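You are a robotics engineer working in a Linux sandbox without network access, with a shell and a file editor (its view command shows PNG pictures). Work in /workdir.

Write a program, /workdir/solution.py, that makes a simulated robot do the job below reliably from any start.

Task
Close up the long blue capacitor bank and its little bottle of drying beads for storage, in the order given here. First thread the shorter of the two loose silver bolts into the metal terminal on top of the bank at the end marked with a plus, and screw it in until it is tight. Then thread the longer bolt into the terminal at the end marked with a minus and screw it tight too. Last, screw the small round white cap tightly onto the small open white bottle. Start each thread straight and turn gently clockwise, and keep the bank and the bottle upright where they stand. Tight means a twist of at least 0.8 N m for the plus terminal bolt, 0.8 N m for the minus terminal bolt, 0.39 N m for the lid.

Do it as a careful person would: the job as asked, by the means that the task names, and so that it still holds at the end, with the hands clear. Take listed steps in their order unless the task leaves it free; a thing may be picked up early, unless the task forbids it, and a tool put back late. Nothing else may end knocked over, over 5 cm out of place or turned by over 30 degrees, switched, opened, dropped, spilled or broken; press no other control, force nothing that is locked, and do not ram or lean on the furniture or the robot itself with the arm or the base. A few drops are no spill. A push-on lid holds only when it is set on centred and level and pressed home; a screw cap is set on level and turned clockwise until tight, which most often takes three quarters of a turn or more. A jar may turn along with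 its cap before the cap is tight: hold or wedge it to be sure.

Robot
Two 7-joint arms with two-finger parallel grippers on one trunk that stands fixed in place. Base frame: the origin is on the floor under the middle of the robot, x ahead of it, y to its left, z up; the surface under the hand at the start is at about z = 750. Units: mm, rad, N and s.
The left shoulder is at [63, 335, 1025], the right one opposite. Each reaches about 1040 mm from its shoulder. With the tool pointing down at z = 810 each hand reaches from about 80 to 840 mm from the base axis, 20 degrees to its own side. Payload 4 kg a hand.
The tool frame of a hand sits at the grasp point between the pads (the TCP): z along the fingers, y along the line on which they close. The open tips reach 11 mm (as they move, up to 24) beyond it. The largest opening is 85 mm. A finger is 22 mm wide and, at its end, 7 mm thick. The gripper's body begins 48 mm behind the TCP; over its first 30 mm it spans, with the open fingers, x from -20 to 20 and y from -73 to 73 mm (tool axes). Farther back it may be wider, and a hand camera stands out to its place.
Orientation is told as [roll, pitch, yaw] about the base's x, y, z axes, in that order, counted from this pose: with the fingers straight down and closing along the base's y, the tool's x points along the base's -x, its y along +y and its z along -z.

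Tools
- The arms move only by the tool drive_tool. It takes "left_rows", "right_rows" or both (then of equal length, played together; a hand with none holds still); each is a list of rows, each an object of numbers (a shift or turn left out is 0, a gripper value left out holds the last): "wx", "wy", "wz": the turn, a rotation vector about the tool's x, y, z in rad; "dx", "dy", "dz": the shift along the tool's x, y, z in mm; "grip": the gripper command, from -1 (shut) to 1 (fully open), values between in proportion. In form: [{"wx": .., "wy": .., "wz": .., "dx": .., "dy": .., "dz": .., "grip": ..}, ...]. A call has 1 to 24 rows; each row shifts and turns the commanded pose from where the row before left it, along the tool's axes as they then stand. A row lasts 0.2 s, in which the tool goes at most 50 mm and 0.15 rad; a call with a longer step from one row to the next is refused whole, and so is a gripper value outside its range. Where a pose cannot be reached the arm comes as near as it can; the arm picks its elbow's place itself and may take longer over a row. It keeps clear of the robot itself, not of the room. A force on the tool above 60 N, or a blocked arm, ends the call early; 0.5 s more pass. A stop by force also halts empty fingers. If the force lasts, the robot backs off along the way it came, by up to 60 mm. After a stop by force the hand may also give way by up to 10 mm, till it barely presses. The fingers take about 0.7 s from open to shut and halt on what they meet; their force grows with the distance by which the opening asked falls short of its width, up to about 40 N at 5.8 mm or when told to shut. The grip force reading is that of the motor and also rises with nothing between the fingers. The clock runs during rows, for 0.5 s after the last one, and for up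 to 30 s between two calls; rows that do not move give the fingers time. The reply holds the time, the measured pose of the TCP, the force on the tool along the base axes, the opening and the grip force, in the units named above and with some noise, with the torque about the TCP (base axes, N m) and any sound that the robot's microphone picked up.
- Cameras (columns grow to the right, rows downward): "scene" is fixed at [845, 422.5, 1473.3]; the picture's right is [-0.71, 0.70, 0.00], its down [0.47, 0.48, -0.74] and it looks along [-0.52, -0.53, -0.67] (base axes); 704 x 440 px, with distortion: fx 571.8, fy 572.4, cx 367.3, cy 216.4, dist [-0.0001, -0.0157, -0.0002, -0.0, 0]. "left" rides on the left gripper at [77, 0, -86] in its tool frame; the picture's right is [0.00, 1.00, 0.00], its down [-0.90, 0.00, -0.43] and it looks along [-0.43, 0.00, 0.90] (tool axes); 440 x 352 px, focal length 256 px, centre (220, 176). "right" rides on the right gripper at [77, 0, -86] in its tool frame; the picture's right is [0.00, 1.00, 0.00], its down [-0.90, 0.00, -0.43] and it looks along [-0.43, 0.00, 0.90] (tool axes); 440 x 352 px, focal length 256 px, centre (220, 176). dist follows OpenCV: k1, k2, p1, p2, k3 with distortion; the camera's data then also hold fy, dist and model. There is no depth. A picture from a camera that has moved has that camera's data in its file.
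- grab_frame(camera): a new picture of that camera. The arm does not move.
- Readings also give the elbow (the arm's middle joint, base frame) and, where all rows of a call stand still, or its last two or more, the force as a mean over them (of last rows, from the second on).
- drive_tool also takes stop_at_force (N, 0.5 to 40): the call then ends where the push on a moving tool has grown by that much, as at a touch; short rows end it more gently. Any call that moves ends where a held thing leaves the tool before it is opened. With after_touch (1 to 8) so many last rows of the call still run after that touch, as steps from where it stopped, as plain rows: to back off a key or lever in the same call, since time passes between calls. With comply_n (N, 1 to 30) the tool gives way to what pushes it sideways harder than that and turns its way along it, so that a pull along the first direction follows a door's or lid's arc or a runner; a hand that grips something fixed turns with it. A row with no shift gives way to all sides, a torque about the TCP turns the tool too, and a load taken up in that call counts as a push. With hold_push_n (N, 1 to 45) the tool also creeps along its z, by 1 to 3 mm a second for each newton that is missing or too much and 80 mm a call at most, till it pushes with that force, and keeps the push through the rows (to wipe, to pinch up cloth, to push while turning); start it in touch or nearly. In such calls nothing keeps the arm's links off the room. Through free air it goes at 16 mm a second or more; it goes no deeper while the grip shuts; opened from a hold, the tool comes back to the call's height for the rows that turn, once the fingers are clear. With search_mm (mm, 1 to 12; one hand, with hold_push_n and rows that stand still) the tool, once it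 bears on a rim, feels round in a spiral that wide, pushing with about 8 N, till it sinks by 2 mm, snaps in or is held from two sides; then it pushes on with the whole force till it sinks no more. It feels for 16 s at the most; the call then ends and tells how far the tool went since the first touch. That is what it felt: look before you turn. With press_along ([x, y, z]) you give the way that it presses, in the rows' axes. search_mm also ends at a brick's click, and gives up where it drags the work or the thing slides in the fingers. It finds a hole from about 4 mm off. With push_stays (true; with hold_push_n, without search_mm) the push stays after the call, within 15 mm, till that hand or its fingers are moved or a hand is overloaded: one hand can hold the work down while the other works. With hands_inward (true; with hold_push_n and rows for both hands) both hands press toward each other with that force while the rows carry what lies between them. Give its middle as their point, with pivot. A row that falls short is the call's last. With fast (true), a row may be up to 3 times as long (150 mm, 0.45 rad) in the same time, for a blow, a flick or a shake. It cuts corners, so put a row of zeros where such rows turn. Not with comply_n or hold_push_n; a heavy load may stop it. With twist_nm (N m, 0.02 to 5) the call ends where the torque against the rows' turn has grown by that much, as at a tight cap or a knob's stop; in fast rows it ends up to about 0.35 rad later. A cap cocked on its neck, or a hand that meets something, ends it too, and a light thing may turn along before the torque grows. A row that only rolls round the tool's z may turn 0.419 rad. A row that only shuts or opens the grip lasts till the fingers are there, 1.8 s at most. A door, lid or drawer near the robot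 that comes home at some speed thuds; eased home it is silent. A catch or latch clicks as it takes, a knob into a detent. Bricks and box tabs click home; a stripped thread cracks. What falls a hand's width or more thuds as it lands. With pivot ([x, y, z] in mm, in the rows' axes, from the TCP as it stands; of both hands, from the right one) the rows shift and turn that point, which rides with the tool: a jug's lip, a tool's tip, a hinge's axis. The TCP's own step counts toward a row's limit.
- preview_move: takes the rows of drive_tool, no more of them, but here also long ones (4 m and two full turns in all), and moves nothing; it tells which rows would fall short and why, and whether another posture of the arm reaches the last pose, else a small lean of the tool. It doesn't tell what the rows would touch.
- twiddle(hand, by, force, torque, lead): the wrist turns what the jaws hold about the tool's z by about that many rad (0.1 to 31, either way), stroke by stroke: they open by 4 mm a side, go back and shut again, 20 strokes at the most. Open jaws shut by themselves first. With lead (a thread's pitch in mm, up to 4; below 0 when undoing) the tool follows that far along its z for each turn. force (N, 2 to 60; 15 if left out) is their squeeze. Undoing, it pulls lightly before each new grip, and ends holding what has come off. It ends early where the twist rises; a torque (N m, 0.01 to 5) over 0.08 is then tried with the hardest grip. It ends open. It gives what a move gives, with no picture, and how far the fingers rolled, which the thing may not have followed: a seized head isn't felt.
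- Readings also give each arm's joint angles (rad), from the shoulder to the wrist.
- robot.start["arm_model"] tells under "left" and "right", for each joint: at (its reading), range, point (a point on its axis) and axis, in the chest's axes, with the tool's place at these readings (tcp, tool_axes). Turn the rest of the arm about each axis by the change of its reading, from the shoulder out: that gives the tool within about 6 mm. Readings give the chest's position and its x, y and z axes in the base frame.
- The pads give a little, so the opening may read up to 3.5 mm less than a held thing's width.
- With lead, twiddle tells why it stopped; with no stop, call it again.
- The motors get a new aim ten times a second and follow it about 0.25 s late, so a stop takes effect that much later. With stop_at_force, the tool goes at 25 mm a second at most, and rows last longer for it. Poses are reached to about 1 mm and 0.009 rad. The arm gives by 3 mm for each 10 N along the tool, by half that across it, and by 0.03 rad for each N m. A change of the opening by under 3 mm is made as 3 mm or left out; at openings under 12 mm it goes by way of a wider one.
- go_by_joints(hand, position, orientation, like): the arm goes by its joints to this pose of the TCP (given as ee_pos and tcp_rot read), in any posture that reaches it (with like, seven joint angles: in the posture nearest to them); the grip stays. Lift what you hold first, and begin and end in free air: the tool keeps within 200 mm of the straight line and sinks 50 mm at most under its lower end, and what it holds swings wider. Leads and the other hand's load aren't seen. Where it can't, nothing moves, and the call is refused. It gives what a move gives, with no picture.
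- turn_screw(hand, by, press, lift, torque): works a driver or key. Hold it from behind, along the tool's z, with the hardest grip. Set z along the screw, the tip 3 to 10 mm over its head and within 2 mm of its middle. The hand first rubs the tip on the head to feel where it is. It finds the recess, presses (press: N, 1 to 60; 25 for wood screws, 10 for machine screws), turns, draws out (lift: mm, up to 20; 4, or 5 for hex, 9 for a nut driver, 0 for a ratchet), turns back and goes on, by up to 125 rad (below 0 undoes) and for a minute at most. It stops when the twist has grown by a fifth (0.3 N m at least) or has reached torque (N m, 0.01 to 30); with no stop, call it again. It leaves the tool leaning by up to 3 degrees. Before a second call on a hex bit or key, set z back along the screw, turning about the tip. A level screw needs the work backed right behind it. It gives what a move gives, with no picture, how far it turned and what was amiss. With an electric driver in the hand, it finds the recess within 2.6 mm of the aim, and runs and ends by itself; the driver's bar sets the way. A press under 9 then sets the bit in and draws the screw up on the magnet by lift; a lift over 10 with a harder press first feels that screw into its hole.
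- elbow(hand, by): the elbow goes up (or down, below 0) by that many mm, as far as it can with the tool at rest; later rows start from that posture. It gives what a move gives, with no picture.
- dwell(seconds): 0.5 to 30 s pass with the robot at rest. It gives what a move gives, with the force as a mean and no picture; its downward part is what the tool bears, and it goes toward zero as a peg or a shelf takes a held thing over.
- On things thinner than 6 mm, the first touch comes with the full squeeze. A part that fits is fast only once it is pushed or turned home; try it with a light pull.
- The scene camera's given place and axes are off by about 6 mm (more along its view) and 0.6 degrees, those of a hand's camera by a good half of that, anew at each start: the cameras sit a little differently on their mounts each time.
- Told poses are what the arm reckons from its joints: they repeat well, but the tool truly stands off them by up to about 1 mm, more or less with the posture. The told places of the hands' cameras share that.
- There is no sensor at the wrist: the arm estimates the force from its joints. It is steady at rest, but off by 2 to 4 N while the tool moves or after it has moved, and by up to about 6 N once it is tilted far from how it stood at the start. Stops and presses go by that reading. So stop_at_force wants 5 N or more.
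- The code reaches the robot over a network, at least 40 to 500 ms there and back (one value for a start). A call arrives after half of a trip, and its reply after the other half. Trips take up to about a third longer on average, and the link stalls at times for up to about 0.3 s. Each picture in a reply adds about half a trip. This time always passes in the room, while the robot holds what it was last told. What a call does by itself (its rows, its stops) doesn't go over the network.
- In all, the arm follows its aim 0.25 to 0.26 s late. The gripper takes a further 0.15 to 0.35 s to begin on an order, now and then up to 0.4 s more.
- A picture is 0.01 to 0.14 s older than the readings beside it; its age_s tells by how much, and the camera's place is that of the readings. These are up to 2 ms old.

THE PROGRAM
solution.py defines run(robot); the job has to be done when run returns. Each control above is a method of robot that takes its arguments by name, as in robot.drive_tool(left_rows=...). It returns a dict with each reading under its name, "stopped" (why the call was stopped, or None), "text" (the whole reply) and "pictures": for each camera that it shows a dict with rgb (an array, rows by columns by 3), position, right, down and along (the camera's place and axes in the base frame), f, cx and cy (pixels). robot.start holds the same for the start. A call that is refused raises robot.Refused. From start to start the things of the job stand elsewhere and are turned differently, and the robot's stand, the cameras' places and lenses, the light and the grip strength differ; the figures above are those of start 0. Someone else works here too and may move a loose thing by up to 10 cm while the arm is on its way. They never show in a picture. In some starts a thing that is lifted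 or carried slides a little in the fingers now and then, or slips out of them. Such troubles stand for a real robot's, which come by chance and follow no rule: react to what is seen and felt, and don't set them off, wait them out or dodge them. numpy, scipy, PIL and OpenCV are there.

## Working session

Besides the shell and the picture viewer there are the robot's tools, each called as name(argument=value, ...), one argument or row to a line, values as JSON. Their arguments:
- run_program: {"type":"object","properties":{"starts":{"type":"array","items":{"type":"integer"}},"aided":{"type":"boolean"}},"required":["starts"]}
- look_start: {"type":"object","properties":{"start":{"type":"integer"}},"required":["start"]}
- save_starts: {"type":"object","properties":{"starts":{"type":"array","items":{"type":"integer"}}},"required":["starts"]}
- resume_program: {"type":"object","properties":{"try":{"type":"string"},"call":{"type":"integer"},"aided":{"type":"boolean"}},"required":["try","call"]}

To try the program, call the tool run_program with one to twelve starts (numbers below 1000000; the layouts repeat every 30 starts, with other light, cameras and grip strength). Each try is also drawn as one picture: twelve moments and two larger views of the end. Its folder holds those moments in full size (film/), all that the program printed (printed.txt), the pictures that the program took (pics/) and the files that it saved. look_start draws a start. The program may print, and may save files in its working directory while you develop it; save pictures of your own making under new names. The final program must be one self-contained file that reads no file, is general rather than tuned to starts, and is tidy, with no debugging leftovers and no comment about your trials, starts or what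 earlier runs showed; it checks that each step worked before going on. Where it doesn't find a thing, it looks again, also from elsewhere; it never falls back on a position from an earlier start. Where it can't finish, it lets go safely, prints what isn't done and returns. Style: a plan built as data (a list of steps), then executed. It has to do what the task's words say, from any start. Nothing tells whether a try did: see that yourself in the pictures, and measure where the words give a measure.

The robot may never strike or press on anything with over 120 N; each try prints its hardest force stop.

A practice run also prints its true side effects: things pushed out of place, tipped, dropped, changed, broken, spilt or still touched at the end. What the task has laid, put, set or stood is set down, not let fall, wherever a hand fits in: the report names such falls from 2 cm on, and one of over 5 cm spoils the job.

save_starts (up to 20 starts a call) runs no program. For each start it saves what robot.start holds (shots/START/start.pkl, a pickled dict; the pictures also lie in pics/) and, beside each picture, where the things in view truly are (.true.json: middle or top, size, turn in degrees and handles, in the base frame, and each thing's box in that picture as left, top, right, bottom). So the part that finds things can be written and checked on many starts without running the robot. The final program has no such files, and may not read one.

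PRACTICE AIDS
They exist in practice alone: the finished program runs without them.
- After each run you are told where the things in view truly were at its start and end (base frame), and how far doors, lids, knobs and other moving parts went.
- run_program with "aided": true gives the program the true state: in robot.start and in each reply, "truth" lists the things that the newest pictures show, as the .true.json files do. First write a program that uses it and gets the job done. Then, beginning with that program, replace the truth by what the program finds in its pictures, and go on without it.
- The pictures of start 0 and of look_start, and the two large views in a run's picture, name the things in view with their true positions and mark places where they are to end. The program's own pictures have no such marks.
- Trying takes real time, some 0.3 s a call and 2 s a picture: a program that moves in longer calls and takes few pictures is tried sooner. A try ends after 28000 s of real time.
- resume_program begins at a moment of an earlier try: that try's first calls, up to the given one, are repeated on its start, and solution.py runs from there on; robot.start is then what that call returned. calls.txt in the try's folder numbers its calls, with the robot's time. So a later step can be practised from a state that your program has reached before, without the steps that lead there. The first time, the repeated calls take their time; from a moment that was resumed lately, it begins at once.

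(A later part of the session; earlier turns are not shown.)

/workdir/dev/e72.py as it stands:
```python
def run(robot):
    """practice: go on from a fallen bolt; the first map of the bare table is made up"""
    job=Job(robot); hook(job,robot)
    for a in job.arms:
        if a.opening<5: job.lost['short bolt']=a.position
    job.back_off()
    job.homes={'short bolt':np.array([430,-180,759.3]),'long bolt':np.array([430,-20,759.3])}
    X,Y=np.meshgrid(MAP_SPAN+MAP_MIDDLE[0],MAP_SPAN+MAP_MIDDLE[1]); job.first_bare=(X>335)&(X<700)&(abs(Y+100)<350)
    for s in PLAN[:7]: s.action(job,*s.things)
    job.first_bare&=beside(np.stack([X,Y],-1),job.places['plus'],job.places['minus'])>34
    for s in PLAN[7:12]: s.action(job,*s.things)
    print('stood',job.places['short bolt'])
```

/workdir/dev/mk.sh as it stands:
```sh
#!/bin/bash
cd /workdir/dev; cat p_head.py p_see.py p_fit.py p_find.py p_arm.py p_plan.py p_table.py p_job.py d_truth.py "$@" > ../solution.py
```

```bash
cd /workdir/dev && cat p_plan.py; cat e48.py; cat e71.py
```

```text
@dataclasses.dataclass
class Load:
    """A thing in the fingers: its centre is told in the tool's axes, and righting turns these so that it hangs upright."""

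    name: str
    width: float
    hanging: float
    origin: tuple
    centre: np.ndarray
    righting: np.ndarray

    def allow_for(self, swing, axes):
        """Note a held bolt's swing about its flange, seen with the tool at axes; tells whether it was enough to matter."""
        if np.linalg.norm(swing) < 0.05:
            return False
        self.centre = self.centre + BOLT_SPAN[self.name] * (UP - turn(swing) @ UP) @ axes
        self.righting = self.righting @ turn(-swing @ axes)
        return True


Reach = collections.namedtuple("Reach", "merit arm offset axes depth")
Move = collections.namedtuple("Move", "merit arm start goal upright opening joints position axes path")
Lean = collections.namedtuple("Lean", "dip stroke favour")
Hold = collections.namedtuple("Hold", "dip past low swing opening passing")
Turning = collections.namedtuple("Turning", "first stroke dip favour")
Stance = collections.namedtuple("Stance", "merit holder turner hold angle joints turning gateway")

HAND_COLUMN = np.array([(0, 0, 0, 40), (0, 0, 100, 105), (0, 0, 200, 70), (0, 0, WRIST_BACK, 60)])
LEANS = [Lean(QUARTER, np.pi, 1.0)] + [Lean(QUARTER - lean, 2 * np.pi / 3, 0.9 - 0.5 * lean) for lean in (0.15, 0.3, 0.45, 0.6)]
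GRIP_DEPTHS = [(24.0, 1.0), (16.0, 0.5), (8.0, 0.2)]
SLIDES = [((0.0, -0.6), 1.0), ((0.0, 0.6), 1.0), ((0.0, 0.0), 0.8), ((-0.6, -0.6), 0.7), ((0.6, 0.6), 0.7)]
WASHER_HOLDS = [(Hold(dip=np.radians(10), past=6.0, low=BANK_TOP + 1, swing=swing, opening=40.0, passing=TABLE + 200), liking)
                for swing, liking in [(0.46, 1.0), (0.37, 0.2), (0.25, 0.04)]]
BOTTLE_HOLD = Hold(dip=np.radians(10), past=10.0, low=TABLE + 27, swing=0.0, opening=51.0, passing=TABLE + 230)
WASHER_WAYS = [(hold, [Turning(first, hold.swing, dip, favour * liking) for first in (QUARTER, -QUARTER)
                       for dip, favour in [(QUARTER, 1.0), (QUARTER - 0.1, 0.5)]]) for hold, liking in WASHER_HOLDS]
CAP_TURNINGS = [Turning(first, stroke, QUARTER, favour * (1 - 0.1 * abs(first - stroke / 2)))
                for stroke, favour in [(QUARTER, 1.0), (QUARTER / 2, 0.6)]
                for first in np.linspace(stroke - 2.2, 2.2, 9)]


def side_pose(point, angle, hold, back=0.0, lift=0.0):
    """Pose of a nearly level hand whose lowest pad corner lies a little past the axis at point."""
    axes = pointing(angle, hold.dip)
    corner = at_height(point, hold.low + lift) + (hold.past - back) * heading(angle)
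    return corner - axes @ [-PAD_HALF_WIDTH, 0, FINGERTIP], axes


def tips_at(point, angle, dip=QUARTER):
    """Pose of a hand from above whose shut fingertips are at point."""
    axes = pointing(angle, dip)
    return point - FINGERTIP * axes[..., 2], axes


def gap_between(balls, others):
    offsets = balls[..., :, None, :3] - others[..., None, :, :3]
    return (np.linalg.norm(offsets, axis=-1) - balls[..., :, None, 3] - others[..., None, :, 3]).min((-1, -2))


def reach_down(arm, posts, place, rise, depth, dip, opening):
    """The roomiest way to bring the pads, to a depth, round a point that is rise above place, with place in sight."""
    aside = np.radians(np.arange(-150, 151, 10))
    axes = pointing(arm.facing(place) + aside, dip)
    offsets = rise * UP + (depth - FINGERTIP) * axes[..., 2]
    room = clearance(hand_balls(place + offsets, axes, opening), posts, table=False)
    sight_line = place + np.linspace(0, 1, 9)[:, None] * (offsets + axes @ CAMERA + (depth + 15) * UP)[:, None]
    in_sight = clearance(np.pad(sight_line, [(0, 0), (0, 0), (0, 1)]), posts, table=False)
    merits = ramp(room, 0, 15) * ramp(in_sight, 4, 14) * (1 - 0.05 * abs(aside)) * (1 + 0.1 * ramp(room, 15, 40))
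    merits *= arm.ease(place + offsets, axes) * arm.ease(at_height(place, TABLE + 230), axes)
    best = merits.argmax()
    return Reach(merits[best], arm, offsets[best], axes[best], depth)


def leans(arms, point):
    """Merit, arm and lean of each way to turn something from above with the fingertips at point."""
    return [(lean.favour * arm.ease(*tips_at(point, arm.facing(point) + np.array([0, lean.stroke / 2]), lean.dip)).min(), arm, lean)
            for arm in arms for lean in LEANS]


def gateway(turner, point, angle, height, obstacles):
    """Merit and place of the better spot beside the holding hand by which the upper one comes and goes."""
    found = []
    for side in (QUARTER, -QUARTER):
        place = at_height(point + 130 * heading(angle + side), height)
        path = np.pad(np.linspace(turner.berth[0], place, 12), [(0, 0), (0, 1)])
        gap = gap_between(np.vstack(path[:, None] + HAND_COLUMN), obstacles)
        found.append((ramp(gap, 0, 30) * turner.ease(place, pointing(0.0)) * (1 - apart(place, turner.berth[0]) / 1e4), place))
    return max(found, key=by_score)


def postures(arm, posts, poses, opening, resting=0):
    """Merit of each series of poses from a posture of its own; then that posture, and balls for the arm and the hand."""
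    scatter = np.random.default_rng(0).uniform(-1, 1, (len(poses[0][0]), 7)) * [0.6, 0.3, 1.2, 0.2, 2.5, 1.5, 2.5]
    joints, reached = arm.follow(poses, scatter)
    links = np.stack([arm.link_balls(posture) for posture in joints], 1)
    hands = np.stack([hand_balls(*pose, opening) for pose in poses], 1)
    merits = np.clip([reached, clearance(hands[..., resting:, :], posts, table=False).min(1) / 8,
                      clearance(links, posts).min(1) / 50, arm.slack(joints) / 0.4,
                      ramp(arm.frames(joints[2])[2][:, 3, 2], TABLE + 150, TABLE + 450)], 0, 1).prod(0)
    return merits, joints[0], links, hands


def descent(position, axes):
    """The poses by which a hand comes down to a pose from free air."""
    return [(position + (SWING_HEIGHT - position[0, 2]) * UP, axes), (position - 40 * axes[..., 2], axes), (position, axes)]


def low_move(arm, posts, held, points, angles, dips, liking=1.0, opening=35.0, lift=LIFT):
    """The best way to bring held, told in the tool's axes, from a first point, bearing and dip to the last, just above the table."""
    axes = np.array([pointing(angle, dip) for angle, dip in zip(np.linspace(*angles, 25), np.linspace(*dips, 25))])
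    positions = np.linspace(*points, 25)[:, None] - axes @ held
    path = list(zip(positions + lift * UP, axes))
    poses = descent(positions[0], axes[0]) + path[4:-1:4] + descent(positions[-1], axes[-1])[::-1]
    merits, joints, _, _ = postures(arm, posts, poses, opening)
    best = merits.argmax()
    return Move(liking * merits[best], arm, *points, dips[0] > QUARTER, opening, joints[best], positions[0, best], axes[0, best],
                [(place[best], tool[best]) for place, tool in path])


def side_holds(holder, posts, point, hold):
    """Merit, bearing and first posture of each way to hold from the side, with balls for its arm and hand."""
    angles = np.repeat(np.arange(60) * np.pi / 30, 12)
    poses = [side_pose(point, angles, hold, BACK_OFF, SWING_HEIGHT - hold.low), side_pose(point, angles, hold, BACK_OFF),
             side_pose(point, angles, hold), side_pose(point, angles - hold.swing, hold)]
    merits, joints, links, hands = postures(holder, posts, poses, hold.opening, resting=4 if hold.low > BANK_TOP else 0)
    best = (np.argsort(-merits.reshape(60, -1), 1)[:, :3] + 12 * np.arange(60)[:, None]).ravel()
    return [(merits[i], angles[i], joints[i], links[i, 2:], hands[i, 2]) for i in best if merits[i] > 0.01]


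def top_holds(turner, posts, point, dip):
    """Merit of reaching point from above at each of 60 bearings, with balls for the arm and the hand."""
    bearings = np.arange(60) * np.pi / 30
    pose = tips_at(np.tile(point, (60, 1)), bearings, dip)
    (joints,), reached = turner.follow([pose], np.zeros((60, 7)))
    hands, links = hand_balls(*pose, 40.0), turner.link_balls(joints)
    room = clearance(hands[:, 4 if point[2] > BANK_TOP else 0:], posts, table=False)
    reached = reached * turner.ease(at_height(point, max(point[2], TABLE + 160)), pose[1])
    return reached * ramp(abs(wrap(bearings - turner.facing(point))), 3.0, 2.0) * ramp(room, 0, 8), links, hands


def stances(arms, posts, point, hold, turnings, liking=np.ones_like):
    """Ways for one hand to hold from the side while the other turns from above at point, best first."""
    found = []
    for holder, turner in (arms, arms[::-1]):
        above = {dip: top_holds(turner, posts, point, dip) for dip in {turning.dip for turning in turnings}}
        for merit, angle, joints, links, hand in side_holds(holder, posts, point, hold):
            passage, spot = gateway(turner, point, angle, hold.passing, np.vstack([*links, hand, [*(point + 45 * UP), 20]]))
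            for turning in turnings:
                ease, upper_links, upper_hand = above[turning.dip]
                swept = np.rint((angle + turning.first - np.linspace(0, turning.stroke, 9)) * 30 / np.pi).astype(int) % 60
                upper = np.r_[upper_links[swept[4]], upper_hand[swept[4]]]
                between = min(gap_between(links, upper).min(), gap_between(hand, upper_links[swept[4]]))
                total = merit * passage * turning.favour * ease[swept].min() * ramp(between, 0, 70) * liking(angle)
                found.append(Stance(total, holder, turner, hold, angle, joints, turning, spot))
    return sorted((stance for stance in found if stance.merit > 0.002), key=lambda stance: -stance.merit)

_start=Job.start_bolt; _done=set()
def _spill(self,bolt,term):
    """practice: lay the bolt down on purpose, by opening the slanted hand just over the table"""
    if bolt not in _done and bolt not in self.mounted:
        _done.add(bolt); arm=self.carrier(); rng=np.random.default_rng(int(abs(self.places['plus'][0])*10)+len(bolt))
        home=self.homes[bolt]
        for _ in range(2000):
            p=home+np.r_[rng.uniform(-40,120),rng.uniform(-150,150),0]
            ax=pointing(arm.facing(p)+rng.uniform(-2.5,2.5),np.arcsin(-arm.axes[2,2]))@turn(np.array([0,rng.choice([-1,1])*0.45,0]))
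            if clearance(np.array([[*p,70]]),self.posts(),False)>0 and clearance(hand_balls(p+20*UP-ax@arm.load.centre,ax,60),self.posts()+TRUNK,False)>30 and p[0]>home[0]-10: break
        with contextlib.suppress(OutOfReach): self.travel(arm,p+150*UP-ax@arm.load.centre,ax); arm.move(p+12*UP-ax@arm.load.centre,ax,step=20,stop_at_force=12)
        arm.grip(60); arm.rise(60); arm.grip(0); say('LAID',p); tr(self,arm.name,term+' terminal bolt'); arm.check_load()
    _start(self,bolt,term)
PLAN[:]=[s._replace(action=_spill) if s.action is _start else s for s in PLAN]
PLAN[:]=[s for s in PLAN if s.stage!='cap' and s.action not in (Job.tighten_bolt,)]

def run(robot):
    """practice: lay a bolt down on purpose, by opening the slanted hand just over the table, and stand it up again"""
    job=Job(robot); hook(job,robot)
    for s in PLAN[:10]: s.action(job,*s.things)
    rng=np.random.default_rng(int(abs(job.places['plus'][0])*10))
    for k,(bolt,term) in enumerate([('short bolt','plus'),('long bolt','minus')]*2):
        try:
            job.pick_bolt(bolt,term); arm=job.carrier(); home=job.homes[bolt]
            for _ in range(2000):
                p=home+np.r_[rng.uniform(-20,140),rng.uniform(-150,150),0]
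                ax=pointing(arm.facing(p)+rng.uniform(-2.5,2.5),np.arcsin(-arm.axes[2,2]))@turn(np.array([0,rng.choice([-1,1])*0.45,0]))
                if clearance(np.array([[*p,60]]),job.posts(),False)>0 and clearance(hand_balls(p+20*UP-ax@arm.load.centre,ax,60),job.posts()+TRUNK,False)>20 and p[0]>300: break
            with contextlib.suppress(OutOfReach): job.travel(arm,p+150*UP-ax@arm.load.centre,ax); arm.move(p+12*UP-ax@arm.load.centre,ax,step=20,stop_at_force=12)
            arm.grip(60); arm.load=None; arm.rise(120); job.park(arm)
            n=len(job.raw); job.look_closely(p,STEEP)
            T={t['name']:t for o in job.raw[n:] for t in o.get('truth',[])}[term+' terminal bolt']
            say('LAID',T); t0=job.link.readings['t']
            if not job.bolt_at(bolt,at_height(T['centre'],TABLE),T['tilt']<30): print(k,'not seen'); return
            d=int(beside(job.places[bolt],job.places['plus'],job.places['minus'])-31)
            job.stand_bolt(bolt)
            T={t['name']:t for o in job.raw[-2:] for t in o.get('truth',[])}[term+' terminal bolt']
            print(k,bolt,'wall',d,'stood',T['tilt'],(job.places[bolt]-T['centre'])[:2].round(),int(job.link.readings['t']-t0),'s')
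        except Setback as e:
            print(k,bolt,'SETBACK',e); say('SETBACK',e); job.back_off(); return
```

```bash
cd /workdir/dev && cat p_head.py p_arm.py
```

```text
"""Screw two bolts into a capacitor bank and a cap onto a bottle. Units: mm, rad, N, N m."""
import collections
import contextlib
import dataclasses
import functools
import itertools
import operator

import cv2
import numpy as np
from scipy.optimize import least_squares
from scipy.spatial.transform import Rotation

TABLE, NEAR_EDGE = 750.0, 130.0
MAP_MIDDLE, MAP_SPAN = np.array([560.0, 0.0, TABLE]), np.arange(-304, 305) * 2.5
BANK_TOP, BANK_RADIUS, SIGN_INWARD = TABLE + 140.0, 31.0, 49.0
TERMINAL_Z, TERMINAL_RADIUS, TERMINAL_SPAN = TABLE + 143.0, 11.0, 326.0
BOLT_LENGTH = {"short bolt": 52.0, "long bolt": 68.0}
WASHER_UP, WASHER_RADIUS, FLANGE_DOWN, FLANGE_RADIUS = 9.3, 14.0, 7.0, 8.6
BOLT_SPAN = {name: length - FLANGE_DOWN - WASHER_UP for name, length in BOLT_LENGTH.items()}
PITCH, THREAD_DEPTH, THREAD_TURNS = 1.25, 8.0, 6.1
SEAT_Z = TERMINAL_Z + WASHER_UP - THREAD_DEPTH
CAP_HEIGHT, CAP_RADIUS = 12.0, 15.3
MOUTH_Z, MOUTH_AXES, BOTTLE_AXES = TABLE + 64.0, (10.5, 7.0), (20.5, 14.0)
NECK_AXES, CAPPED_Z = (12.0, 8.7), MOUTH_Z + 6.5

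WIDEST, FINGERTIP, PAD_HALF_WIDTH, WRIST_BACK, CAMERA = 85.0, 23.5, 11.0, 310.0, np.array([77.0, 0.0, -86.0])
STRETCH, FARTHEST_LOOK, SLANT, STEEP = (258.0, 728.0), 640.0, 0.65, 0.2
BACK_OFF, LIFT, SWING_HEIGHT = 70.0, 25.0, TABLE + 310.0
BOLT_TWIST, CAP_TWIST, TRIES = 0.8, 0.39, 7
OUTLOOKS = ([(490, 420, 0), (330, 280, -90), (440, 230, 0), (600, 170, 0), (400, -20, -90)],
            [(490, -330, 0), (330, -280, 90), (440, -200, 0), (600, -130, 0), (400, -60, 90)])
TRUNK = [(np.array([x, y]), np.array([back, y]), 50.0, top)
         for x, back, y, top in [(20, -400, 0, 2000), (60, 60, 330, 1025), (60, 60, -330, 1025)]]
UP = np.array([0.0, 0.0, 1.0])
QUARTER = np.pi / 2
by_score = operator.itemgetter(0)


class Setback(Exception):
    """A step did not work out; it may be tried again."""


class OutOfReach(Setback):
    """An arm fell short of a pose."""


class Hopeless(Setback):
    """A step cannot be done from where the robot stands."""


def turn(vector):
    return Rotation.from_rotvec(vector).as_matrix()


def turn_of(matrix):
    return Rotation.from_matrix(matrix).as_rotvec()


def heading(angle):
    angle = np.asarray(angle, float)
    return np.stack([np.cos(angle), np.sin(angle), 0 * angle], -1)


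def bearing(vector):
    return np.arctan2(vector[..., 1], vector[..., 0])


def at_height(point, z):
    return np.array([point[0], point[1], z], float)


def apart(a, b):
    return np.hypot(a[0] - b[0], a[1] - b[1])


def wrap(angle):
    return (angle + np.pi) % (2 * np.pi) - np.pi


def ramp(value, zero, one):
    return np.clip((value - zero) / (one - zero), 0, 1)


def unit(vector):
    return vector / np.linalg.norm(vector)


def rigid(matrix):
    u, _, vt = np.linalg.svd(np.array(matrix, float))
    return u @ vt


def pointing(angle, dip=QUARTER):
    """Tool axes that point along a bearing, dip below level, with the camera above or ahead."""
    x = np.sin(dip) * heading(angle) + np.cos(dip) * UP
    z = np.cos(dip) * heading(angle) - np.sin(dip) * UP
    return np.stack([x, np.cross(z, x), z], -1)


BODY_BALLS = np.array(
    [(0, 51, -62, 17), (0, -51, -62, 17), (0, 0, -62, 20), (0, 0, -125, 42), (80, 0, -100, 24), (0, 0, -175, 46), (55, 0, -160, 30)]
    + [(43 * np.cos(t), 43 * np.sin(t), -92, 11) for t in np.arange(12) * np.pi / 6])
JOINT_FREEDOM = np.array([1, 1, 0.1, 1, 1, 1, 1])


def off_line(points, start, end):
    """Level offset of points from the line between start and end."""
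    along, offset = np.subtract(end, start)[:2], points[..., :2] - start[:2]
    return offset - np.clip(offset @ along / (along @ along + 1e-9), 0, 1)[..., None] * along


def beside(points, start, end):
    return np.linalg.norm(off_line(points, start, end), axis=-1)


def clearance(balls, posts, table=True):
    """Least gap between balls (x, y, z, radius) and upright posts and walls or the table."""
    gap = balls[..., 2] - (TABLE if table else -np.inf)
    for start, end, radius, top in posts:
        out, above = beside(balls, start, end) - radius, balls[..., 2] - top
        gap = np.minimum(gap, np.where((out > 0) & (above > 0), np.hypot(out, above), np.maximum(out, above)))
    return (gap - balls[..., 3]).min(-1)


def hand_balls(position, axes, opening):
    """Balls that fill the hand: first four for the fingers, then the body with its camera."""
    fingers = [(0, side * (opening / 2 + out), z, 11) for side in (1, -1) for out, z in [(-2, 8), (19, -23)]]
    balls = np.r_[fingers, BODY_BALLS]
    centres = position[..., None, :] + balls[:, :3] @ np.swapaxes(axes, -1, -2)
    return np.concatenate([centres, np.broadcast_to(balls[:, 3:], centres.shape[:-1] + (1,))], -1)


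def roll_pitch_yaw(axes):
    return Rotation.from_matrix(axes @ np.diag([-1.0, 1.0, -1.0])).as_euler("xyz").tolist()


def row(shift=(0, 0, 0), rotation=(0, 0, 0)):
    return dict(zip(("dx", "dy", "dz", "wx", "wy", "wz"), map(float, (*shift, *rotation))))


def grip_row(opening):
    return {"grip": float(np.clip(opening / 42.5 - 1, -1, 1))}


class Link:
    """The line to the robot, with the newest readings."""

    def __init__(self, robot):
        self.robot, self.readings = robot, robot.start

    def call(self, tool, **arguments):
        try:
            self.readings = getattr(self.robot, tool)(**arguments)
        except self.robot.Refused as reason:
            raise Setback(f"the robot refused: {reason}") from reason
        return self.readings

    def drive(self, rows, **options):
        """Play rows ({arm: rows}); tells whether the call was stopped early."""
        count = max(map(len, rows.values()))
        for first in range(0, count, 24):
            part = {f"{arm.name}_rows": (own + [{}] * (count - len(own)))[first:first + 24] for arm, own in rows.items()}
            if self.call("drive_tool", **part, **options)["stopped"]:
                return True
        return False


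class Arm:
    """One arm with its joint model, its gripper and its camera."""

    def __init__(self, link, name):
        self.link, self.name, self.camera_error, self.load = link, name, np.zeros(6), None
        start = link.robot.start
        model, chest, axes = start["arm_model"][name], np.array(start["chest position"]), np.array(start["chest axes"])
        self.rest, self.limits = np.array(model["at"]), np.array(model["range"]).T
        self.pivots, self.hinges = np.array(model["point"]) @ axes + chest, np.array(model["axis"]) @ axes
        self.rest_tcp, self.rest_axes = np.array(model["tcp"]) @ axes + chest, rigid(np.array(model["tool_axes"]) @ axes).T
        self.shoulder, self.spin = self.pivots[1], np.sign(self.hinges[6] @ self.rest_axes[:, 2])
        berth = np.array([480.0, 1.75 * self.shoulder[1], SWING_HEIGHT])
        self.berth = berth, pointing(self.facing(berth))

    def read(self, what):
        return np.array(self.link.readings[f"{self.name}_{what}"], float)

    @property
    def position(self):
        return self.read("ee_pos")

    @property
    def axes(self):
        return Rotation.from_euler("xyz", self.read("tcp_rot")).as_matrix() @ np.diag([-1.0, 1.0, -1.0])

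    @property
    def opening(self):
        return float(self.read("opening"))

    @property
    def hanging(self):
        """How far a held thing may reach below the fingertips, should it slide."""
        return self.load.hanging if self.load else 0.0

    def still_holds(self):
        return self.load is not None and self.opening > self.load.width - 5

    def check_load(self):
        if self.load and not self.still_holds():
            raise Setback(f"the {self.load.name} slipped from the fingers")

    def view(self):
        return View(self.link.robot.grab_frame(camera=self.name)["pictures"][self.name], self.camera_error)

    @property
    def angle(self):
        """The bearing of the camera's side of the hand."""
        return bearing(np.cross(self.axes[:, 1], -UP))

    def twist(self, point):
        """The clockwise torque that the hand puts on what it holds, about the upright line through point."""
        return self.read("wrist_torque")[2] + np.cross(self.position - point, self.read("contact_force"))[2] / 1000

    def facing(self, point):
        return bearing(point - self.shoulder)

    def ease(self, position, axes):
        """Zero for a pose out of reach, else about one: less if the arm has to stretch or fold far."""
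        stretch = np.linalg.norm(position - WRIST_BACK * axes[..., 2] - self.shoulder, axis=-1)
        return ramp(stretch, STRETCH[0], 300) * (stretch < STRETCH[1]) * (1 - 0.1 * ramp(stretch, 450, STRETCH[1]))

    def frames(self, joints):
        """TCP, tool axes, joint pivots and joint hinges for each row of joint angles."""
        rotation, shift, pivots, hinges = np.eye(3)[None], np.zeros((len(joints), 3)), [], []
        for pivot, hinge, angles in zip(self.pivots, self.hinges, (joints - self.rest).T):
            pivots.append(rotation @ pivot + shift)
            rotation = rotation @ turn(np.outer(angles, hinge))
            hinges.append(rotation @ hinge)
            shift = pivots[-1] - rotation @ pivot
        return rotation @ self.rest_tcp + shift, rotation @ self.rest_axes, np.stack(pivots, 1), np.stack(hinges, 1)

    def solve(self, positions, axes, joints, rounds=40):
        """Joint angles that reach the poses from the given ones, and which of them do."""
        for _ in range(rounds):
            tcp, tool, pivots, hinges = self.frames(joints)
            error = np.c_[(positions - tcp) / 400, turn_of(axes @ np.swapaxes(tool, 1, 2))]
            moves = np.concatenate([np.cross(hinges, tcp[:, None] - pivots) / 400, hinges], -1) * JOINT_FREEDOM[:, None]
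            step = (moves @ np.linalg.solve(np.swapaxes(moves, 1, 2) @ moves + 0.002 * np.eye(6), error[..., None]))[..., 0]
            step /= np.maximum(abs(step).max(1, keepdims=True) / 0.4, 1)
            joints = np.clip(joints + step * JOINT_FREEDOM, self.limits[0] + 0.04, self.limits[1] - 0.04)
        return joints, abs(error).max(1) < 0.004

    def follow(self, poses, scatter):
        """Joint angles along a series of poses, sought from a raised elbow, and which series are reached."""
        position, axes = poses[0]
        joints = scatter + [0, 0.6, 0, 1.6, 0, 0.6, 0]
        facing = self.facing(position - WRIST_BACK * axes[..., 2])
        joints[:, 0] -= self.spin * facing
        joints[:, 6] -= self.spin * wrap(bearing(np.cross(axes[..., 1], -UP)) - facing)
        series, reached = [], True
        for pose in poses:
            joints, there = self.solve(*pose, joints)
            reached = reached & there & (abs(joints - series[-1]).max(1) < 1.8 if series else True)
            series.append(joints)
        return series, reached

    def slack(self, series):
        return np.min([np.minimum(joints - self.limits[0], self.limits[1] - joints).min(1) for joints in series], 0)

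    def link_balls(self, joints):
        """Balls that fill the upper arm, the forearm and the wrist."""
        pivots = self.frames(joints)[2]
        centres = np.stack([pivots[:, i] + share * (pivots[:, j] - pivots[:, i])
                            for i, j, count in ((1, 3, 6), (3, 5, 5), (5, 6, 3)) for share in np.arange(count) / count][3:], 1)
        return np.concatenate([centres, np.full(centres.shape[:-1] + (1,), 50.0)], -1)

    def rows_to(self, position, axes, step=40.0):
        """Rows for a straight move; the wrist rolls the way that its last joint allows."""
        start, now = self.position, self.axes
        change = now.T @ axes
        roll = np.arctan2(change[1, 0] - change[0, 1], change[0, 0] + change[1, 1])
        swing = turn_of(change @ turn(-roll * UP))
        last = self.read("joint angles")[6] + self.spin * (roll - now[2, 2] * wrap(self.facing(position) - self.facing(start)))
        roll += self.spin * (wrap(last) - last)
        count = int(max(np.linalg.norm(position - start) / step, np.hypot(roll, np.linalg.norm(swing)) / 0.14)) + 1
        path = [now @ turn(swing * i / count) @ turn(roll * UP * i / count) for i in range(count + 1)]
        return [row(a.T @ (position - start) / count, turn_of(a.T @ b)) for a, b in zip(path, path[1:])]

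    def rows_about(self, point, angle, sink=0.0, step=0.14):
        """Rows that turn the tool clockwise about the upright line through point."""
        count = int(abs(angle) / step) + 1
        offset = self.position - point
        shift = turn(-angle / count * UP) @ offset - offset - sink / count * UP
        return [row(shift @ self.axes, -angle / count * UP @ self.axes)] * count

    def drive(self, rows, **options):
        return self.link.drive({self: rows}, **options)

    def turn_about(self, point, angle, sink=0.0, **options):
        """Turn clockwise about the upright line through point; gives how far the hand got."""
        before = self.angle
        self.drive(self.rows_about(point, angle, sink), **options)
        return wrap(before - self.angle - angle / 2) + angle / 2

    def move(self, position, axes=None, step=40.0, within=None, **options):
        """Go straight to a pose; with within, correct until the TCP is that near."""
        axes = self.axes if axes is None else axes
        for _ in range(4):
            if self.drive(self.rows_to(position, axes, step) + [{}], **options):
                raise Setback(f"the {self.name} hand was {self.link.readings['stopped']}")
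            miss = np.linalg.norm(self.position - position)
            if miss < (within or 4.0):
                break
        if miss > 8:
            raise OutOfReach(f"the {self.name} hand cannot reach {np.round(position)}")

    def glide(self, path):
        """Go through a series of poses that lie close together."""
        self.drive([row((path[0][0] - self.position) @ self.axes / 3)] * 3)
        self.check_load()
        rows = [row(a.T @ (there - here), turn_of(a.T @ b)) for (here, a), (there, b) in zip(path, path[1:])]
        if self.drive(rows, stop_at_force=15):
            raise Setback(f"the {self.name} hand was {self.link.readings['stopped']}")

    def feel_down(self, most, force=5.0):
        """Go down until the fingertips, or what they hold, meet something; tells whether they did."""
        self.check_load()
        count = min(int(most), 24)
        touched = self.drive([row(-most / count * UP @ self.axes)] * count, stop_at_force=force)
        self.check_load()
        return touched

    def touch_down(self, most):
        if not self.feel_down(most):
            raise Setback(f"the {self.name} hand met nothing on its way down")

    def rise(self, height):
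        count = int(height / 10) + 1
        self.drive([row(height / count * UP @ self.axes)] * count + [{}])

    def grip(self, opening):
        self.drive([grip_row(opening), {}, {}])
        return self.opening

    def take(self, what, width, tolerance=2.5):
        if abs(self.grip(0) - width) > tolerance:
            raise Setback(f"the {self.name} hand missed the {what}")

    def let_go(self):
        held, self.load = self.load, None
        if held or self.read("grasp_force") > 5 or self.opening < 5:
            self.grip(self.opening + 14)

    def swing_to(self, position, axes, joints):
        """Change over to a planned posture in free air; tells whether the robot did."""
        try:
            self.link.call("go_by_joints", hand=self.name, position=position.tolist(),
                           orientation=roll_pitch_yaw(axes), like=joints.tolist())
        except Setback:
            return False
        return np.linalg.norm(self.position - position) < 15

    def swing_upright(self, position, axes):
        """Go to a pose in free air with the elbow raised, where all joints have room."""
        joints = self.follow([(position[None], axes[None])], np.zeros((1, 7)))[0][0][0]
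        if abs(joints - self.read("joint angles")).max() < 0.9 or not self.swing_to(position, axes, joints):
            self.move(position, axes)

    def withdraw(self):
        """Back out along the fingers, go up, and return to the berth."""
        self.move(self.position - 40 * self.axes[:, 2])
        self.move(at_height(self.position, SWING_HEIGHT))
        self.swing_upright(*self.berth)
```

```bash
cd /workdir/dev && sed -i 's/    for s in PLAN\[:7\]: s.action/    job.surveys=1\n    for s in PLAN[:7]: s.action/' e72.py && cat e72.py && ./mk.sh e72.py && cat d_truth.py
```

```text
def run(robot):
    """practice: go on from a fallen bolt; the first map of the bare table is made up"""
    job=Job(robot); hook(job,robot)
    for a in job.arms:
        if a.opening<5: job.lost['short bolt']=a.position
    job.back_off()
    job.homes={'short bolt':np.array([430,-180,759.3]),'long bolt':np.array([430,-20,759.3])}
    X,Y=np.meshgrid(MAP_SPAN+MAP_MIDDLE[0],MAP_SPAN+MAP_MIDDLE[1]); job.first_bare=(X>335)&(X<700)&(abs(Y+100)<350)
    job.surveys=1
    for s in PLAN[:7]: s.action(job,*s.things)
    job.first_bare&=beside(np.stack([X,Y],-1),job.places['plus'],job.places['minus'])>34
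    for s in PLAN[7:12]: s.action(job,*s.things)
    print('stood',job.places['short bolt'])
import pickle
LOG=open('log.txt','w') if __name__!='lib' else None
def truth_places(job):
    T={}
    for t in job.link.robot.start.get('truth',[]): T[t['name']]=t
    for o in job.raw:
        for t in o.get('truth',[]): T[t['name']]=t
    b=T['supercapacitor bank']; u=heading(np.radians(b['yaw'])); c=np.array(b['centre'])
    job.places={'plus':at_height(c-159.2*u,893),'minus':at_height(c+166.8*u,893),'short bolt':at_height(T['plus terminal bolt']['centre'],759.3),'long bolt':at_height(T['minus terminal bolt']['centre'],759.3),'cap':at_height(T['lid']['centre'],762),'bottle':at_height(T['silica gel bottle']['centre'],814)}
    return T
def hook(job,robot):
    job.raw=[]; g=robot.grab_frame
    class P:
        def __getattr__(s,k): return getattr(robot,k)
        def grab_frame(s,camera):
            o=g(camera=camera); job.raw.append(o); return o
    job.link.robot=P()
    c=job.link.call; f=open('trace.txt','w')
    def call(tool,**k):
        try: o=c(tool,**k)
        except Setback as e: print('REFUSED',tool,k if tool!='drive_tool' else '',str(e)[:400],file=f,flush=True); raise
        for h in ('left','right'):
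            if h+'_rows' in k or k.get('hand')==h:
                print(o['t'],tool[:5],h[0],len(k.get(h+'_rows',[])),o[h+'_ee_pos'],np.round(np.degrees(o[h+'_tcp_rot'])).astype(int).tolist(),np.round(o[h+'_joint angles'],1).tolist(),'el',np.round(o[h+'_elbow']).astype(int).tolist(),'F',o[h+'_contact_force'],o[h+'_opening'],(o['stopped'] or '')[:90],extra(o) or '',file=f,flush=True)
        return o
    job.link.call=call
def st(arm,tag): say(tag,arm.position,'yaw',np.degrees(arm.read('tcp_rot')),'F',arm.read('contact_force'),'T',arm.read('wrist_torque'),arm.opening,(arm.link.readings['stopped'] or '')[:20], extra(arm.link.readings))
def extra(o): return [l for l in o['text'].split('\n') if l and not l.startswith(('stops so far','left_','right_','chest','t:','left joints allow','right joints allow','stopped'))]
def tr(job,cam,*names):
    o=job.link.robot.grab_frame(camera=cam)
    for t in o.get('truth',[]):
        if any(n in t['name'] for n in names): say('      truth',t['name'],t['centre'],t.get('yaw'),t.get('tilt'))
def verbose(job,*arms):
    c=job.link.call
    def call(tool,**k):
        o=c(tool,**k)
        for a in arms: st(a,'    . '+a.name[0])
        return o
    job.link.call=call

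def say(*a):
    print(*[np.round(x, 2).tolist() if isinstance(x, np.ndarray) else round(float(x), 2) if isinstance(x, float) else x for x in a], file=LOG, flush=True)
def yaws(job, arm):
    if 'truth' not in job.link.robot.start: return np.zeros(5)
    names=['plus terminal bolt','minus terminal bolt','supercapacitor bank','lid','silica gel bottle']
    T={t['name']:t for t in job.link.robot.grab_frame(camera=arm.name).get('truth',[])}
    return np.array([T[n]['yaw'] if n in T else np.nan for n in names])

SHOTS=[]
def keep(job,arm,label,**more):
    o=job.link.robot.grab_frame(camera=arm.name); p=dict(o['pictures'][arm.name])
    p['png']=cv2.imencode('.png',np.asarray(p.pop('rgb')))[1]
    T={t['name']:t for t in o.get('truth',[])}
    SHOTS.append(dict(label=label,picture=p,error=arm.camera_error,position=arm.position,axes=arm.axes,truth=T,arm=arm.name,centre=arm.load and arm.load.centre,**more))
    pickle.dump(SHOTS,open('data.pkl','wb'))
    return T
```

resume_program(
  try="080_start350",
  call=389,
  aided=true,
)

```text
start 350: the program ran to its end; ended at 1521 s after 124 calls; force stops 0; side effects: none; picture: runs/082_start350/film.png
truly, at the start (base frame, mm): supercapacitor bank middle [574.0, -140.0, 821.0], turned -98.0 degrees; silica gel bottle middle [377.0, 322.0, 782.0], turned -8.0 degrees; plus terminal bolt middle [430.0, -180.0, 776.0], turned 90.0 degrees; plus terminal washer middle [430.0, -180.0, 758.0], slid to -0.2 (shut 0.0, open 27.0); minus terminal bolt middle [430.0, -20.0, 784.0], turned 90.0 degrees; minus terminal nut middle [430.0, -20.0, 765.0], turned to 90.0 degrees (shut 0.0, open 12470.0); minus terminal washer middle [430.0, -20.0, 758.0], slid to -0.2 (shut 0.0, open 43.0); lid middle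 [420.0, 120.0, 756.0], turned 90.0 degrees
truly, at the end (base frame, mm): supercapacitor bank middle [574.0, -140.0, 821.0], turned -98.0 degrees; silica gel bottle middle [377.0, 322.0, 782.0], turned -8.0 degrees; plus terminal bolt middle [391.0, -203.0, 776.0], turned 7.0 degrees; plus terminal nut middle [391.0, -203.0, 765.0], turned to 90.0 degrees (shut 0.0, open 7862.0); plus terminal washer middle [391.0, -203.0, 758.0], slid to -0.2 (shut 0.0, open 27.0); minus terminal bolt middle [430.0, -20.0, 784.0], turned 90.0 degrees; minus terminal nut middle [430.0, -20.0, 765.0], turned to 90.0 degrees (shut 0.0, open 12470.0); minus spring washer middle [430.0, -20.0, 761.0], slid to 0.3 (shut 0.0, open 44.0); minus terminal washer middle [430.0, -20.0, 758.0], slid to -0.2 (shut 0.0, open 43.0); lid middle [420.0, 120.0, 756.0], turned 90.0 degrees; steel parts dish middle [700.0, 345.0, 771.0], turned 90.0 degrees
truly, parts that move: plus terminal washer slides from 0 (shut) to 27 (open) mm: -0.2 at the start, -0.2 to 0 on the way, -0.2 at the end; minus terminal nut turns from 0 (shut) to 12470 (open) degrees: 90 at the start, 90 to 90 on the way, 90 at the end; minus terminal washer slides from 0 (shut) to 43 (open) mm: -0.2 at the start, -0.2 to -0.2 on the way, -0.2 at the end; plus spring washer slides from 0 (shut) to 28 (open) mm: 0.3 at the start, 0.3 to 0.3 on the way, 0.3 at the end; plus terminal nut turns from 0 (shut) to 7862 (open) degrees: 90 at the start, 90 to 90 on the way, 90 at the end; multimeter range dial turns from 0 (shut) to 180 (open) degrees: 54 at the start, 54 to 54 on the way, 54 at the end; disc case lid turns from 0 (shut) to 175 (open) degrees: -0 at the start, -0 to -0 on the way, -0 at the end; minus spring washer slides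 from 0 (shut) to 44 (open) mm: 0.3 at the start, 0.3 to 0.3 on the way, 0.3 at the end
stood [ 391.98539493 -203.26755788  759.3       ]
```

```bash
cd /workdir && cut -c1-220 runs/082_start350/log.txt | tail -32
```

```text
  cap 0.64441484 [421.47, 120.54, 762.0]
  sight cap [416.45, 123.29, 762.0] off [-5.02, 2.75] 0.99
  sight cap [414.73, 121.33, 762.0] off [-6.75, 0.79] 1.0
  sight cap [418.05, 120.9, 762.0] off [-3.43, 0.36] 0.99
  sight cap [425.01, 118.96, 762.0] off [3.54, -1.57] 1.0
  sight cap [421.78, 119.25, 762.0] off [0.31, -1.28] 0.98
  sight cap [423.56, 117.18, 762.0] off [2.09, -3.36] 1.0
CAL left [2.52, -2.64, 5.86, 2.72, -1.42, -10.7] [419.97, 120.17, 762.0] 0.09
  sight cap [418.37, 120.88, 762.0] off [-1.6, 0.71] 1.0
  sight cap [419.06, 122.02, 762.0] off [-0.91, 1.85] 1.0
  sight cap [417.5, 120.55, 762.0] off [-2.47, 0.39] 0.96
  sight cap [420.95, 119.11, 762.0] off [0.99, -1.06] 0.95
  sight cap [421.89, 120.33, 762.0] off [1.93, 0.16] 0.98
  sight cap [420.73, 121.01, 762.0] off [0.77, 0.84] 0.92
CAL right [-0.64, 2.25, -3.26, 0.3, -3.33, -1.88] [419.73, 120.63, 762.0] 0.35
  bank [(0.81, [552.0, -305.0, 893.0]), (0.75, [597.0, 18.0, 893.0]), (0.23, [572.0, -91.0, 893.0]), (0.21, [580.0, -264.0, 893.0]), (0.21, [606.0, -75.0, 893.0]), (0.2, [557.0, -89.0, 893.0]), (0.18, [538.0, -192.0, 893
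  signs [0.0, 0.66]
  bottles [(0.42, [377.0, 322.0]), (0.18, [431.0, -26.0]), (0.1, [852.0, 109.0])]
  bottle [376.98, 322.13, 814.0] 0.54 [376.78, 322.11, 814.0] 171.0
  long bolt True [430.2, -19.78, 750.0] {'short bolt': 0.22, 'long bolt': 0.42}
  short bolt False [517.5, -60.0, 750.0] {'short bolt': 0.38, 'long bolt': 0.27}
  clutter 207 {'cap': [419.7, 120.6, 762.0], 'plus': [596.8, 17.6, 893.0], 'minus': [551.5, -305.2, 893.0], 'bottle': [376.8, 322.1, 814.0], 'long bolt': [430.6, -19.1, 759.3], 'short bolt': [516.3, -60.6, 759.3]}
   lifting_moves ['short bolt'] [(0.74, 'right', True, [533.0, -62.0, 764.0], [391.0, -204.0, 759.0])]
  gripped [494.0, -58.2, 777.8] yaw [0.0, -23.78, -6.19] F [0.4, 0.9, -0.4] T [-0.03, -0.03, -0.02] 17.2  []
  carried [389.1, -222.1, 821.9] yaw [0.69, 74.6, -91.39] F [-1.0, 4.5, -0.5] T [-0.46, -0.19, -0.52] 17.2  []
  swing -0.46 0.92
      truth plus terminal bolt [392.0, -205.0, 798.0] 7.0 1
      truth minus terminal bolt [430.0, -20.0, 784.0] 90.0 0
  set down [390.0, -222.9, 795.6] yaw [0.92, 74.37, -91.21] F [-1.3, 3.6, 1.6] T [-0.73, -0.16, -0.53] 17.2 stopped in row 17 (r []
  short bolt True [391.32, -203.75, 750.0] {'short bolt': 0.47, 'long bolt': 0.19}
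```

View /workdir/runs/082_start350/film.png

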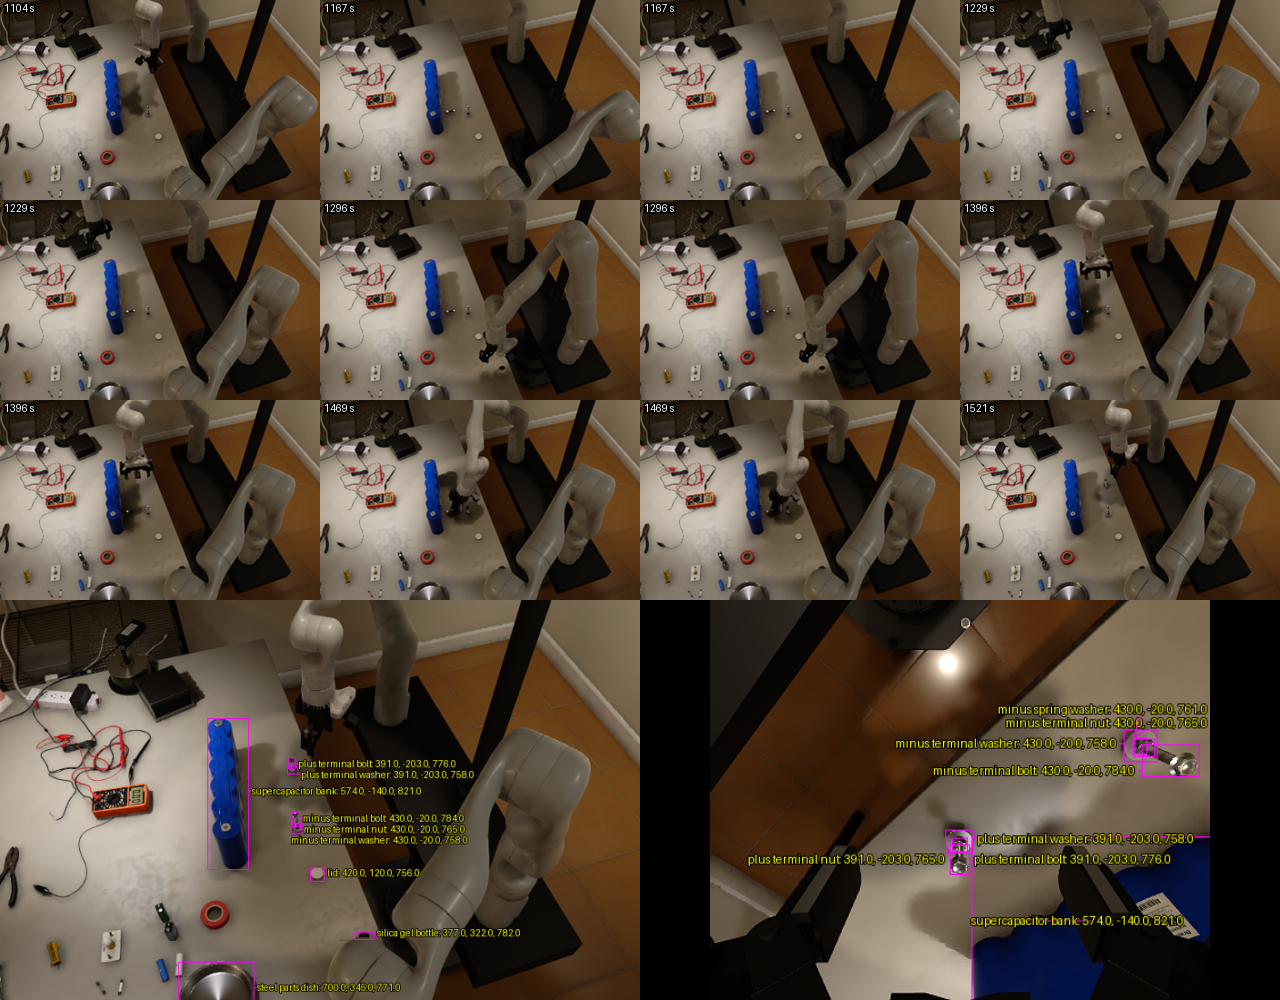

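```bash
cd /workdir && grep -n -E "LAID|SETBACK|truth|STEP" runs/080_start350/log.txt | cut -c1-160 | sed -n 1,75p; sed -n 380,395p runs/080_start350/calls.txt | cut -c1-150
```

```text
1:STEP 0.0 look over the table
2:STEP 57.8 find the cap
4:STEP 57.8 calibrate the left camera
12:STEP 88.8 calibrate the right camera
20:STEP 117.3 find the bank
22:STEP 117.3 read the signs on the bank
24:STEP 157.2 find the bottle
27:STEP 203.7 find the long bolt
29:STEP 243.8 find the short bolt
31:STEP 276.4 note what else is on the table
33:STEP 276.4 stand the short bolt up if it lies
34:STEP 276.4 stand the long bolt up if it lies
35:STEP 276.4 pick up the short bolt
40:STEP 320.6 thread the short bolt into the plus terminal
41:LAID [456.57, -157.53, 759.3]
42:      truth plus terminal bolt [420.0, -188.0, 762.0] 144.0 98
43:SETBACK the short bolt slipped from the fingers
44:STEP 348.7 look over the table
45:STEP 391.6 find the cap
47:STEP 391.6 find the bank
49:STEP 391.6 find the bottle
52:STEP 423.9 find the long bolt
54:STEP 452.5 find the short bolt
56:STEP 504.8 note what else is on the table
58:STEP 504.8 stand the short bolt up if it lies
61:      truth plus terminal bolt [420.0, -189.0, 786.0] 144.0 98
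62:      truth minus terminal bolt [430.0, -20.0, 784.0] 90.0 0
64:      truth plus terminal bolt [394.0, -222.0, 786.0] 27.0 96
65:      truth minus terminal bolt [430.0, -20.0, 784.0] 90.0 0
67:      truth plus terminal bolt [393.0, -222.0, 762.0] 30.0 98
68:      truth minus terminal bolt [430.0, -20.0, 784.0] 90.0 0
72:      truth plus terminal bolt [393.0, -222.0, 787.0] 28.0 98
73:      truth minus terminal bolt [430.0, -20.0, 784.0] 90.0 0
77:      truth plus terminal bolt [398.0, -217.0, 797.0] -47.0 4
78:      truth minus terminal bolt [430.0, -20.0, 784.0] 90.0 0
80:      truth plus terminal bolt [397.0, -216.0, 776.0] -47.0 0
81:      truth minus terminal bolt [430.0, -20.0, 784.0] 90.0 0
83:STEP 669.4 stand the long bolt up if it lies
84:STEP 669.4 pick up the short bolt
89:STEP 710.5 thread the short bolt into the plus terminal
90:SETBACK the right hand was stopped in row 4 (right hand): the held thing left the tool; the commanded pose is now the measured one
91:STEP 721.9 look over the table
92:STEP 765.2 find the cap
94:STEP 765.2 find the bank
96:STEP 765.2 find the bottle
99:STEP 793.7 find the long bolt
101:STEP 821.1 find the short bolt
104:STEP 896.5 note what else is on the table
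106:STEP 896.5 stand the short bolt up if it lies
109:      truth plus terminal bolt [437.0, -80.0, 786.0] -145.0 98
110:      truth minus terminal bolt [430.0, -20.0, 784.0] 90.0 0
112:      truth plus terminal bolt [386.0, -139.0, 776.0] 146.0 11
113:      truth minus terminal bolt [430.0, -20.0, 784.0] 90.0 0
115:      truth plus terminal bolt [356.0, -118.0, 762.0] -83.0 98
116:      truth minus terminal bolt [430.0, -20.0, 784.0] 90.0 0
120:      truth plus terminal bolt [356.0, -118.0, 786.0] -85.0 98
121:      truth minus terminal bolt [430.0, -20.0, 784.0] 90.0 0
124:      truth plus terminal bolt [370.0, -127.0, 798.0] 99.0 2
125:      truth minus terminal bolt [430.0, -20.0, 784.0] 90.0 0
127:      truth plus terminal bolt [369.0, -126.0, 776.0] 100.0 0
128:      truth minus terminal bolt [430.0, -20.0, 784.0] 90.0 0
130:STEP 1073.8 stand the long bolt up if it lies
131:STEP 1073.8 pick up the short bolt
136:STEP 1102.5 thread the short bolt into the plus terminal
137:SETBACK the right hand was stopped in row 8 (right hand): the held thing left the tool; the commanded pose is now the measured one
138:STEP 1115.5 look over the table
139:STEP 1158.2 find the cap
141:STEP 1158.2 find the bank
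143:STEP 1158.2 find the bottle
146:STEP 1191.6 find the long bolt
148:STEP 1220.5 find the short bolt
150:STEP 1268.9 note what else is on the table
152:STEP 1268.9 stand the short bolt up if it lies
153:STEP 1268.9 stand the long bolt up if it lies
154:STEP 1268.9 pick up the short bolt
380 1089.0 s drive_tool
381 1093.2 s drive_tool
382 1093.6 s grab_frame
383 1095.2 s drive_tool
384 1095.7 s grab_frame
385 1098.7 s drive_tool
386 1100.8 s drive_tool
387 1102.5 s drive_tool
388 1104.3 s drive_tool
389 1106.7 s drive_tool
390 1108.6 s drive_tool
391 1109.9 s drive_tool
392 1114.1 s drive_tool
393 1115.5 s drive_tool
394 1117.3 s drive_tool
395 1117.8 s grab_frame
```

resume_program(
  try="080_start350",
  call=391,
  aided=true,
)

```text
start 350: the program crashed; ended at 1440 s after 110 calls; force stops 0; side effects: plus bolt tipped; picture: runs/083_start350/film.png
truly, at the start (base frame, mm): supercapacitor bank middle [574.0, -140.0, 821.0], turned -98.0 degrees; silica gel bottle middle [377.0, 322.0, 782.0], turned -8.0 degrees; plus terminal bolt middle [430.0, -180.0, 776.0], turned 90.0 degrees; plus terminal washer middle [430.0, -180.0, 758.0], slid to -0.2 (shut 0.0, open 27.0); minus terminal bolt middle [430.0, -20.0, 784.0], turned 90.0 degrees; minus terminal nut middle [430.0, -20.0, 765.0], turned to 90.0 degrees (shut 0.0, open 12470.0); minus terminal washer middle [430.0, -20.0, 758.0], slid to -0.2 (shut 0.0, open 43.0); lid middle [420.0, 120.0, 756.0], turned 90.0 degrees
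truly, at the end (base frame, mm): supercapacitor bank middle [574.0, -140.0, 821.0], turned -98.0 degrees; silica gel bottle middle [377.0, 322.0, 782.0], turned -8.0 degrees; plus spring washer middle [664.0, -58.0, 764.0], slid to 0.3 (shut 0.0, open 28.0); plus terminal washer middle [665.0, -59.0, 764.0], slid to 3.7 (shut 0.0, open 27.0); plus terminal bolt middle [674.0, -69.0, 762.0], turned -132.0 degrees; insulating tape middle [670.0, 150.0, 759.0], turned 90.0 degrees; minus terminal bolt middle [430.0, -20.0, 784.0], turned 90.0 degrees; minus terminal nut middle [430.0, -20.0, 765.0], turned to 90.0 degrees (shut 0.0, open 12470.0); minus terminal washer middle [430.0, -20.0, 758.0], slid to -0.2 (shut 0.0, open 43.0); nine-volt battery middle [780.0, 115.0, 774.0], turned 100.0 degrees; lid middle [420.0, 120.0, 756.0], turned 90.0 degrees; nine-volt battery middle [768.0, 165.0, 774.0], turned 75.0 degrees; black box lid middle [676.0, -584.0, 813.0], turned 105.0 degrees; round battery middle [765.0, 241.0, 757.0], turned 78.0 degrees; black storage box middle [676.0, -584.0, 789.0], turned 105.0 degrees; round battery middle [800.0, 241.0, 757.0], turned 98.0 degrees
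truly, parts that move: plus terminal washer slides from 0 (shut) to 27 (open) mm: -0.2 at the start, -0.2 to 3.7 on the way, 3.7 at the end; minus terminal nut turns from 0 (shut) to 12470 (open) degrees: 90 at the start, 90 to 90 on the way, 90 at the end; minus terminal washer slides from 0 (shut) to 43 (open) mm: -0.2 at the start, -0.2 to -0.2 on the way, -0.2 at the end; plus terminal nut turns from 0 (shut) to 7862 (open) degrees: 90 at the start, 90 to 90 on the way, 90 at the end; plus spring washer slides from 0 (shut) to 28 (open) mm: 0.3 at the start, 0.3 to 0.3 on the way, 0.3 at the end; disc case lid turns from 0 (shut) to 175 (open) degrees: -0 at the start, -0 to -0 on the way, -0 at the end; multimeter range dial turns from 0 (shut) to 180 (open) degrees: 54 at the start, 54 to 54 on the way, 54 at the end; minus spring washer slides from 0 (shut) to 44 (open) mm: 0.3 at the start, 0.3 to 0.3 on the way, 0.3 at the end
Traceback (most recent call last):
  File "solution.py", line 1768, in run
    for s in PLAN[7:12]: s.action(job,*s.things)
                         ~~~~~~~~^^^^^^^^^^^^^^^
  File "solution.py", line 1110, in find_bolt
    raise Setback(f"the {bolt} is not to be seen")
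<run_path>.Setback: the short bolt is not to be seen
```

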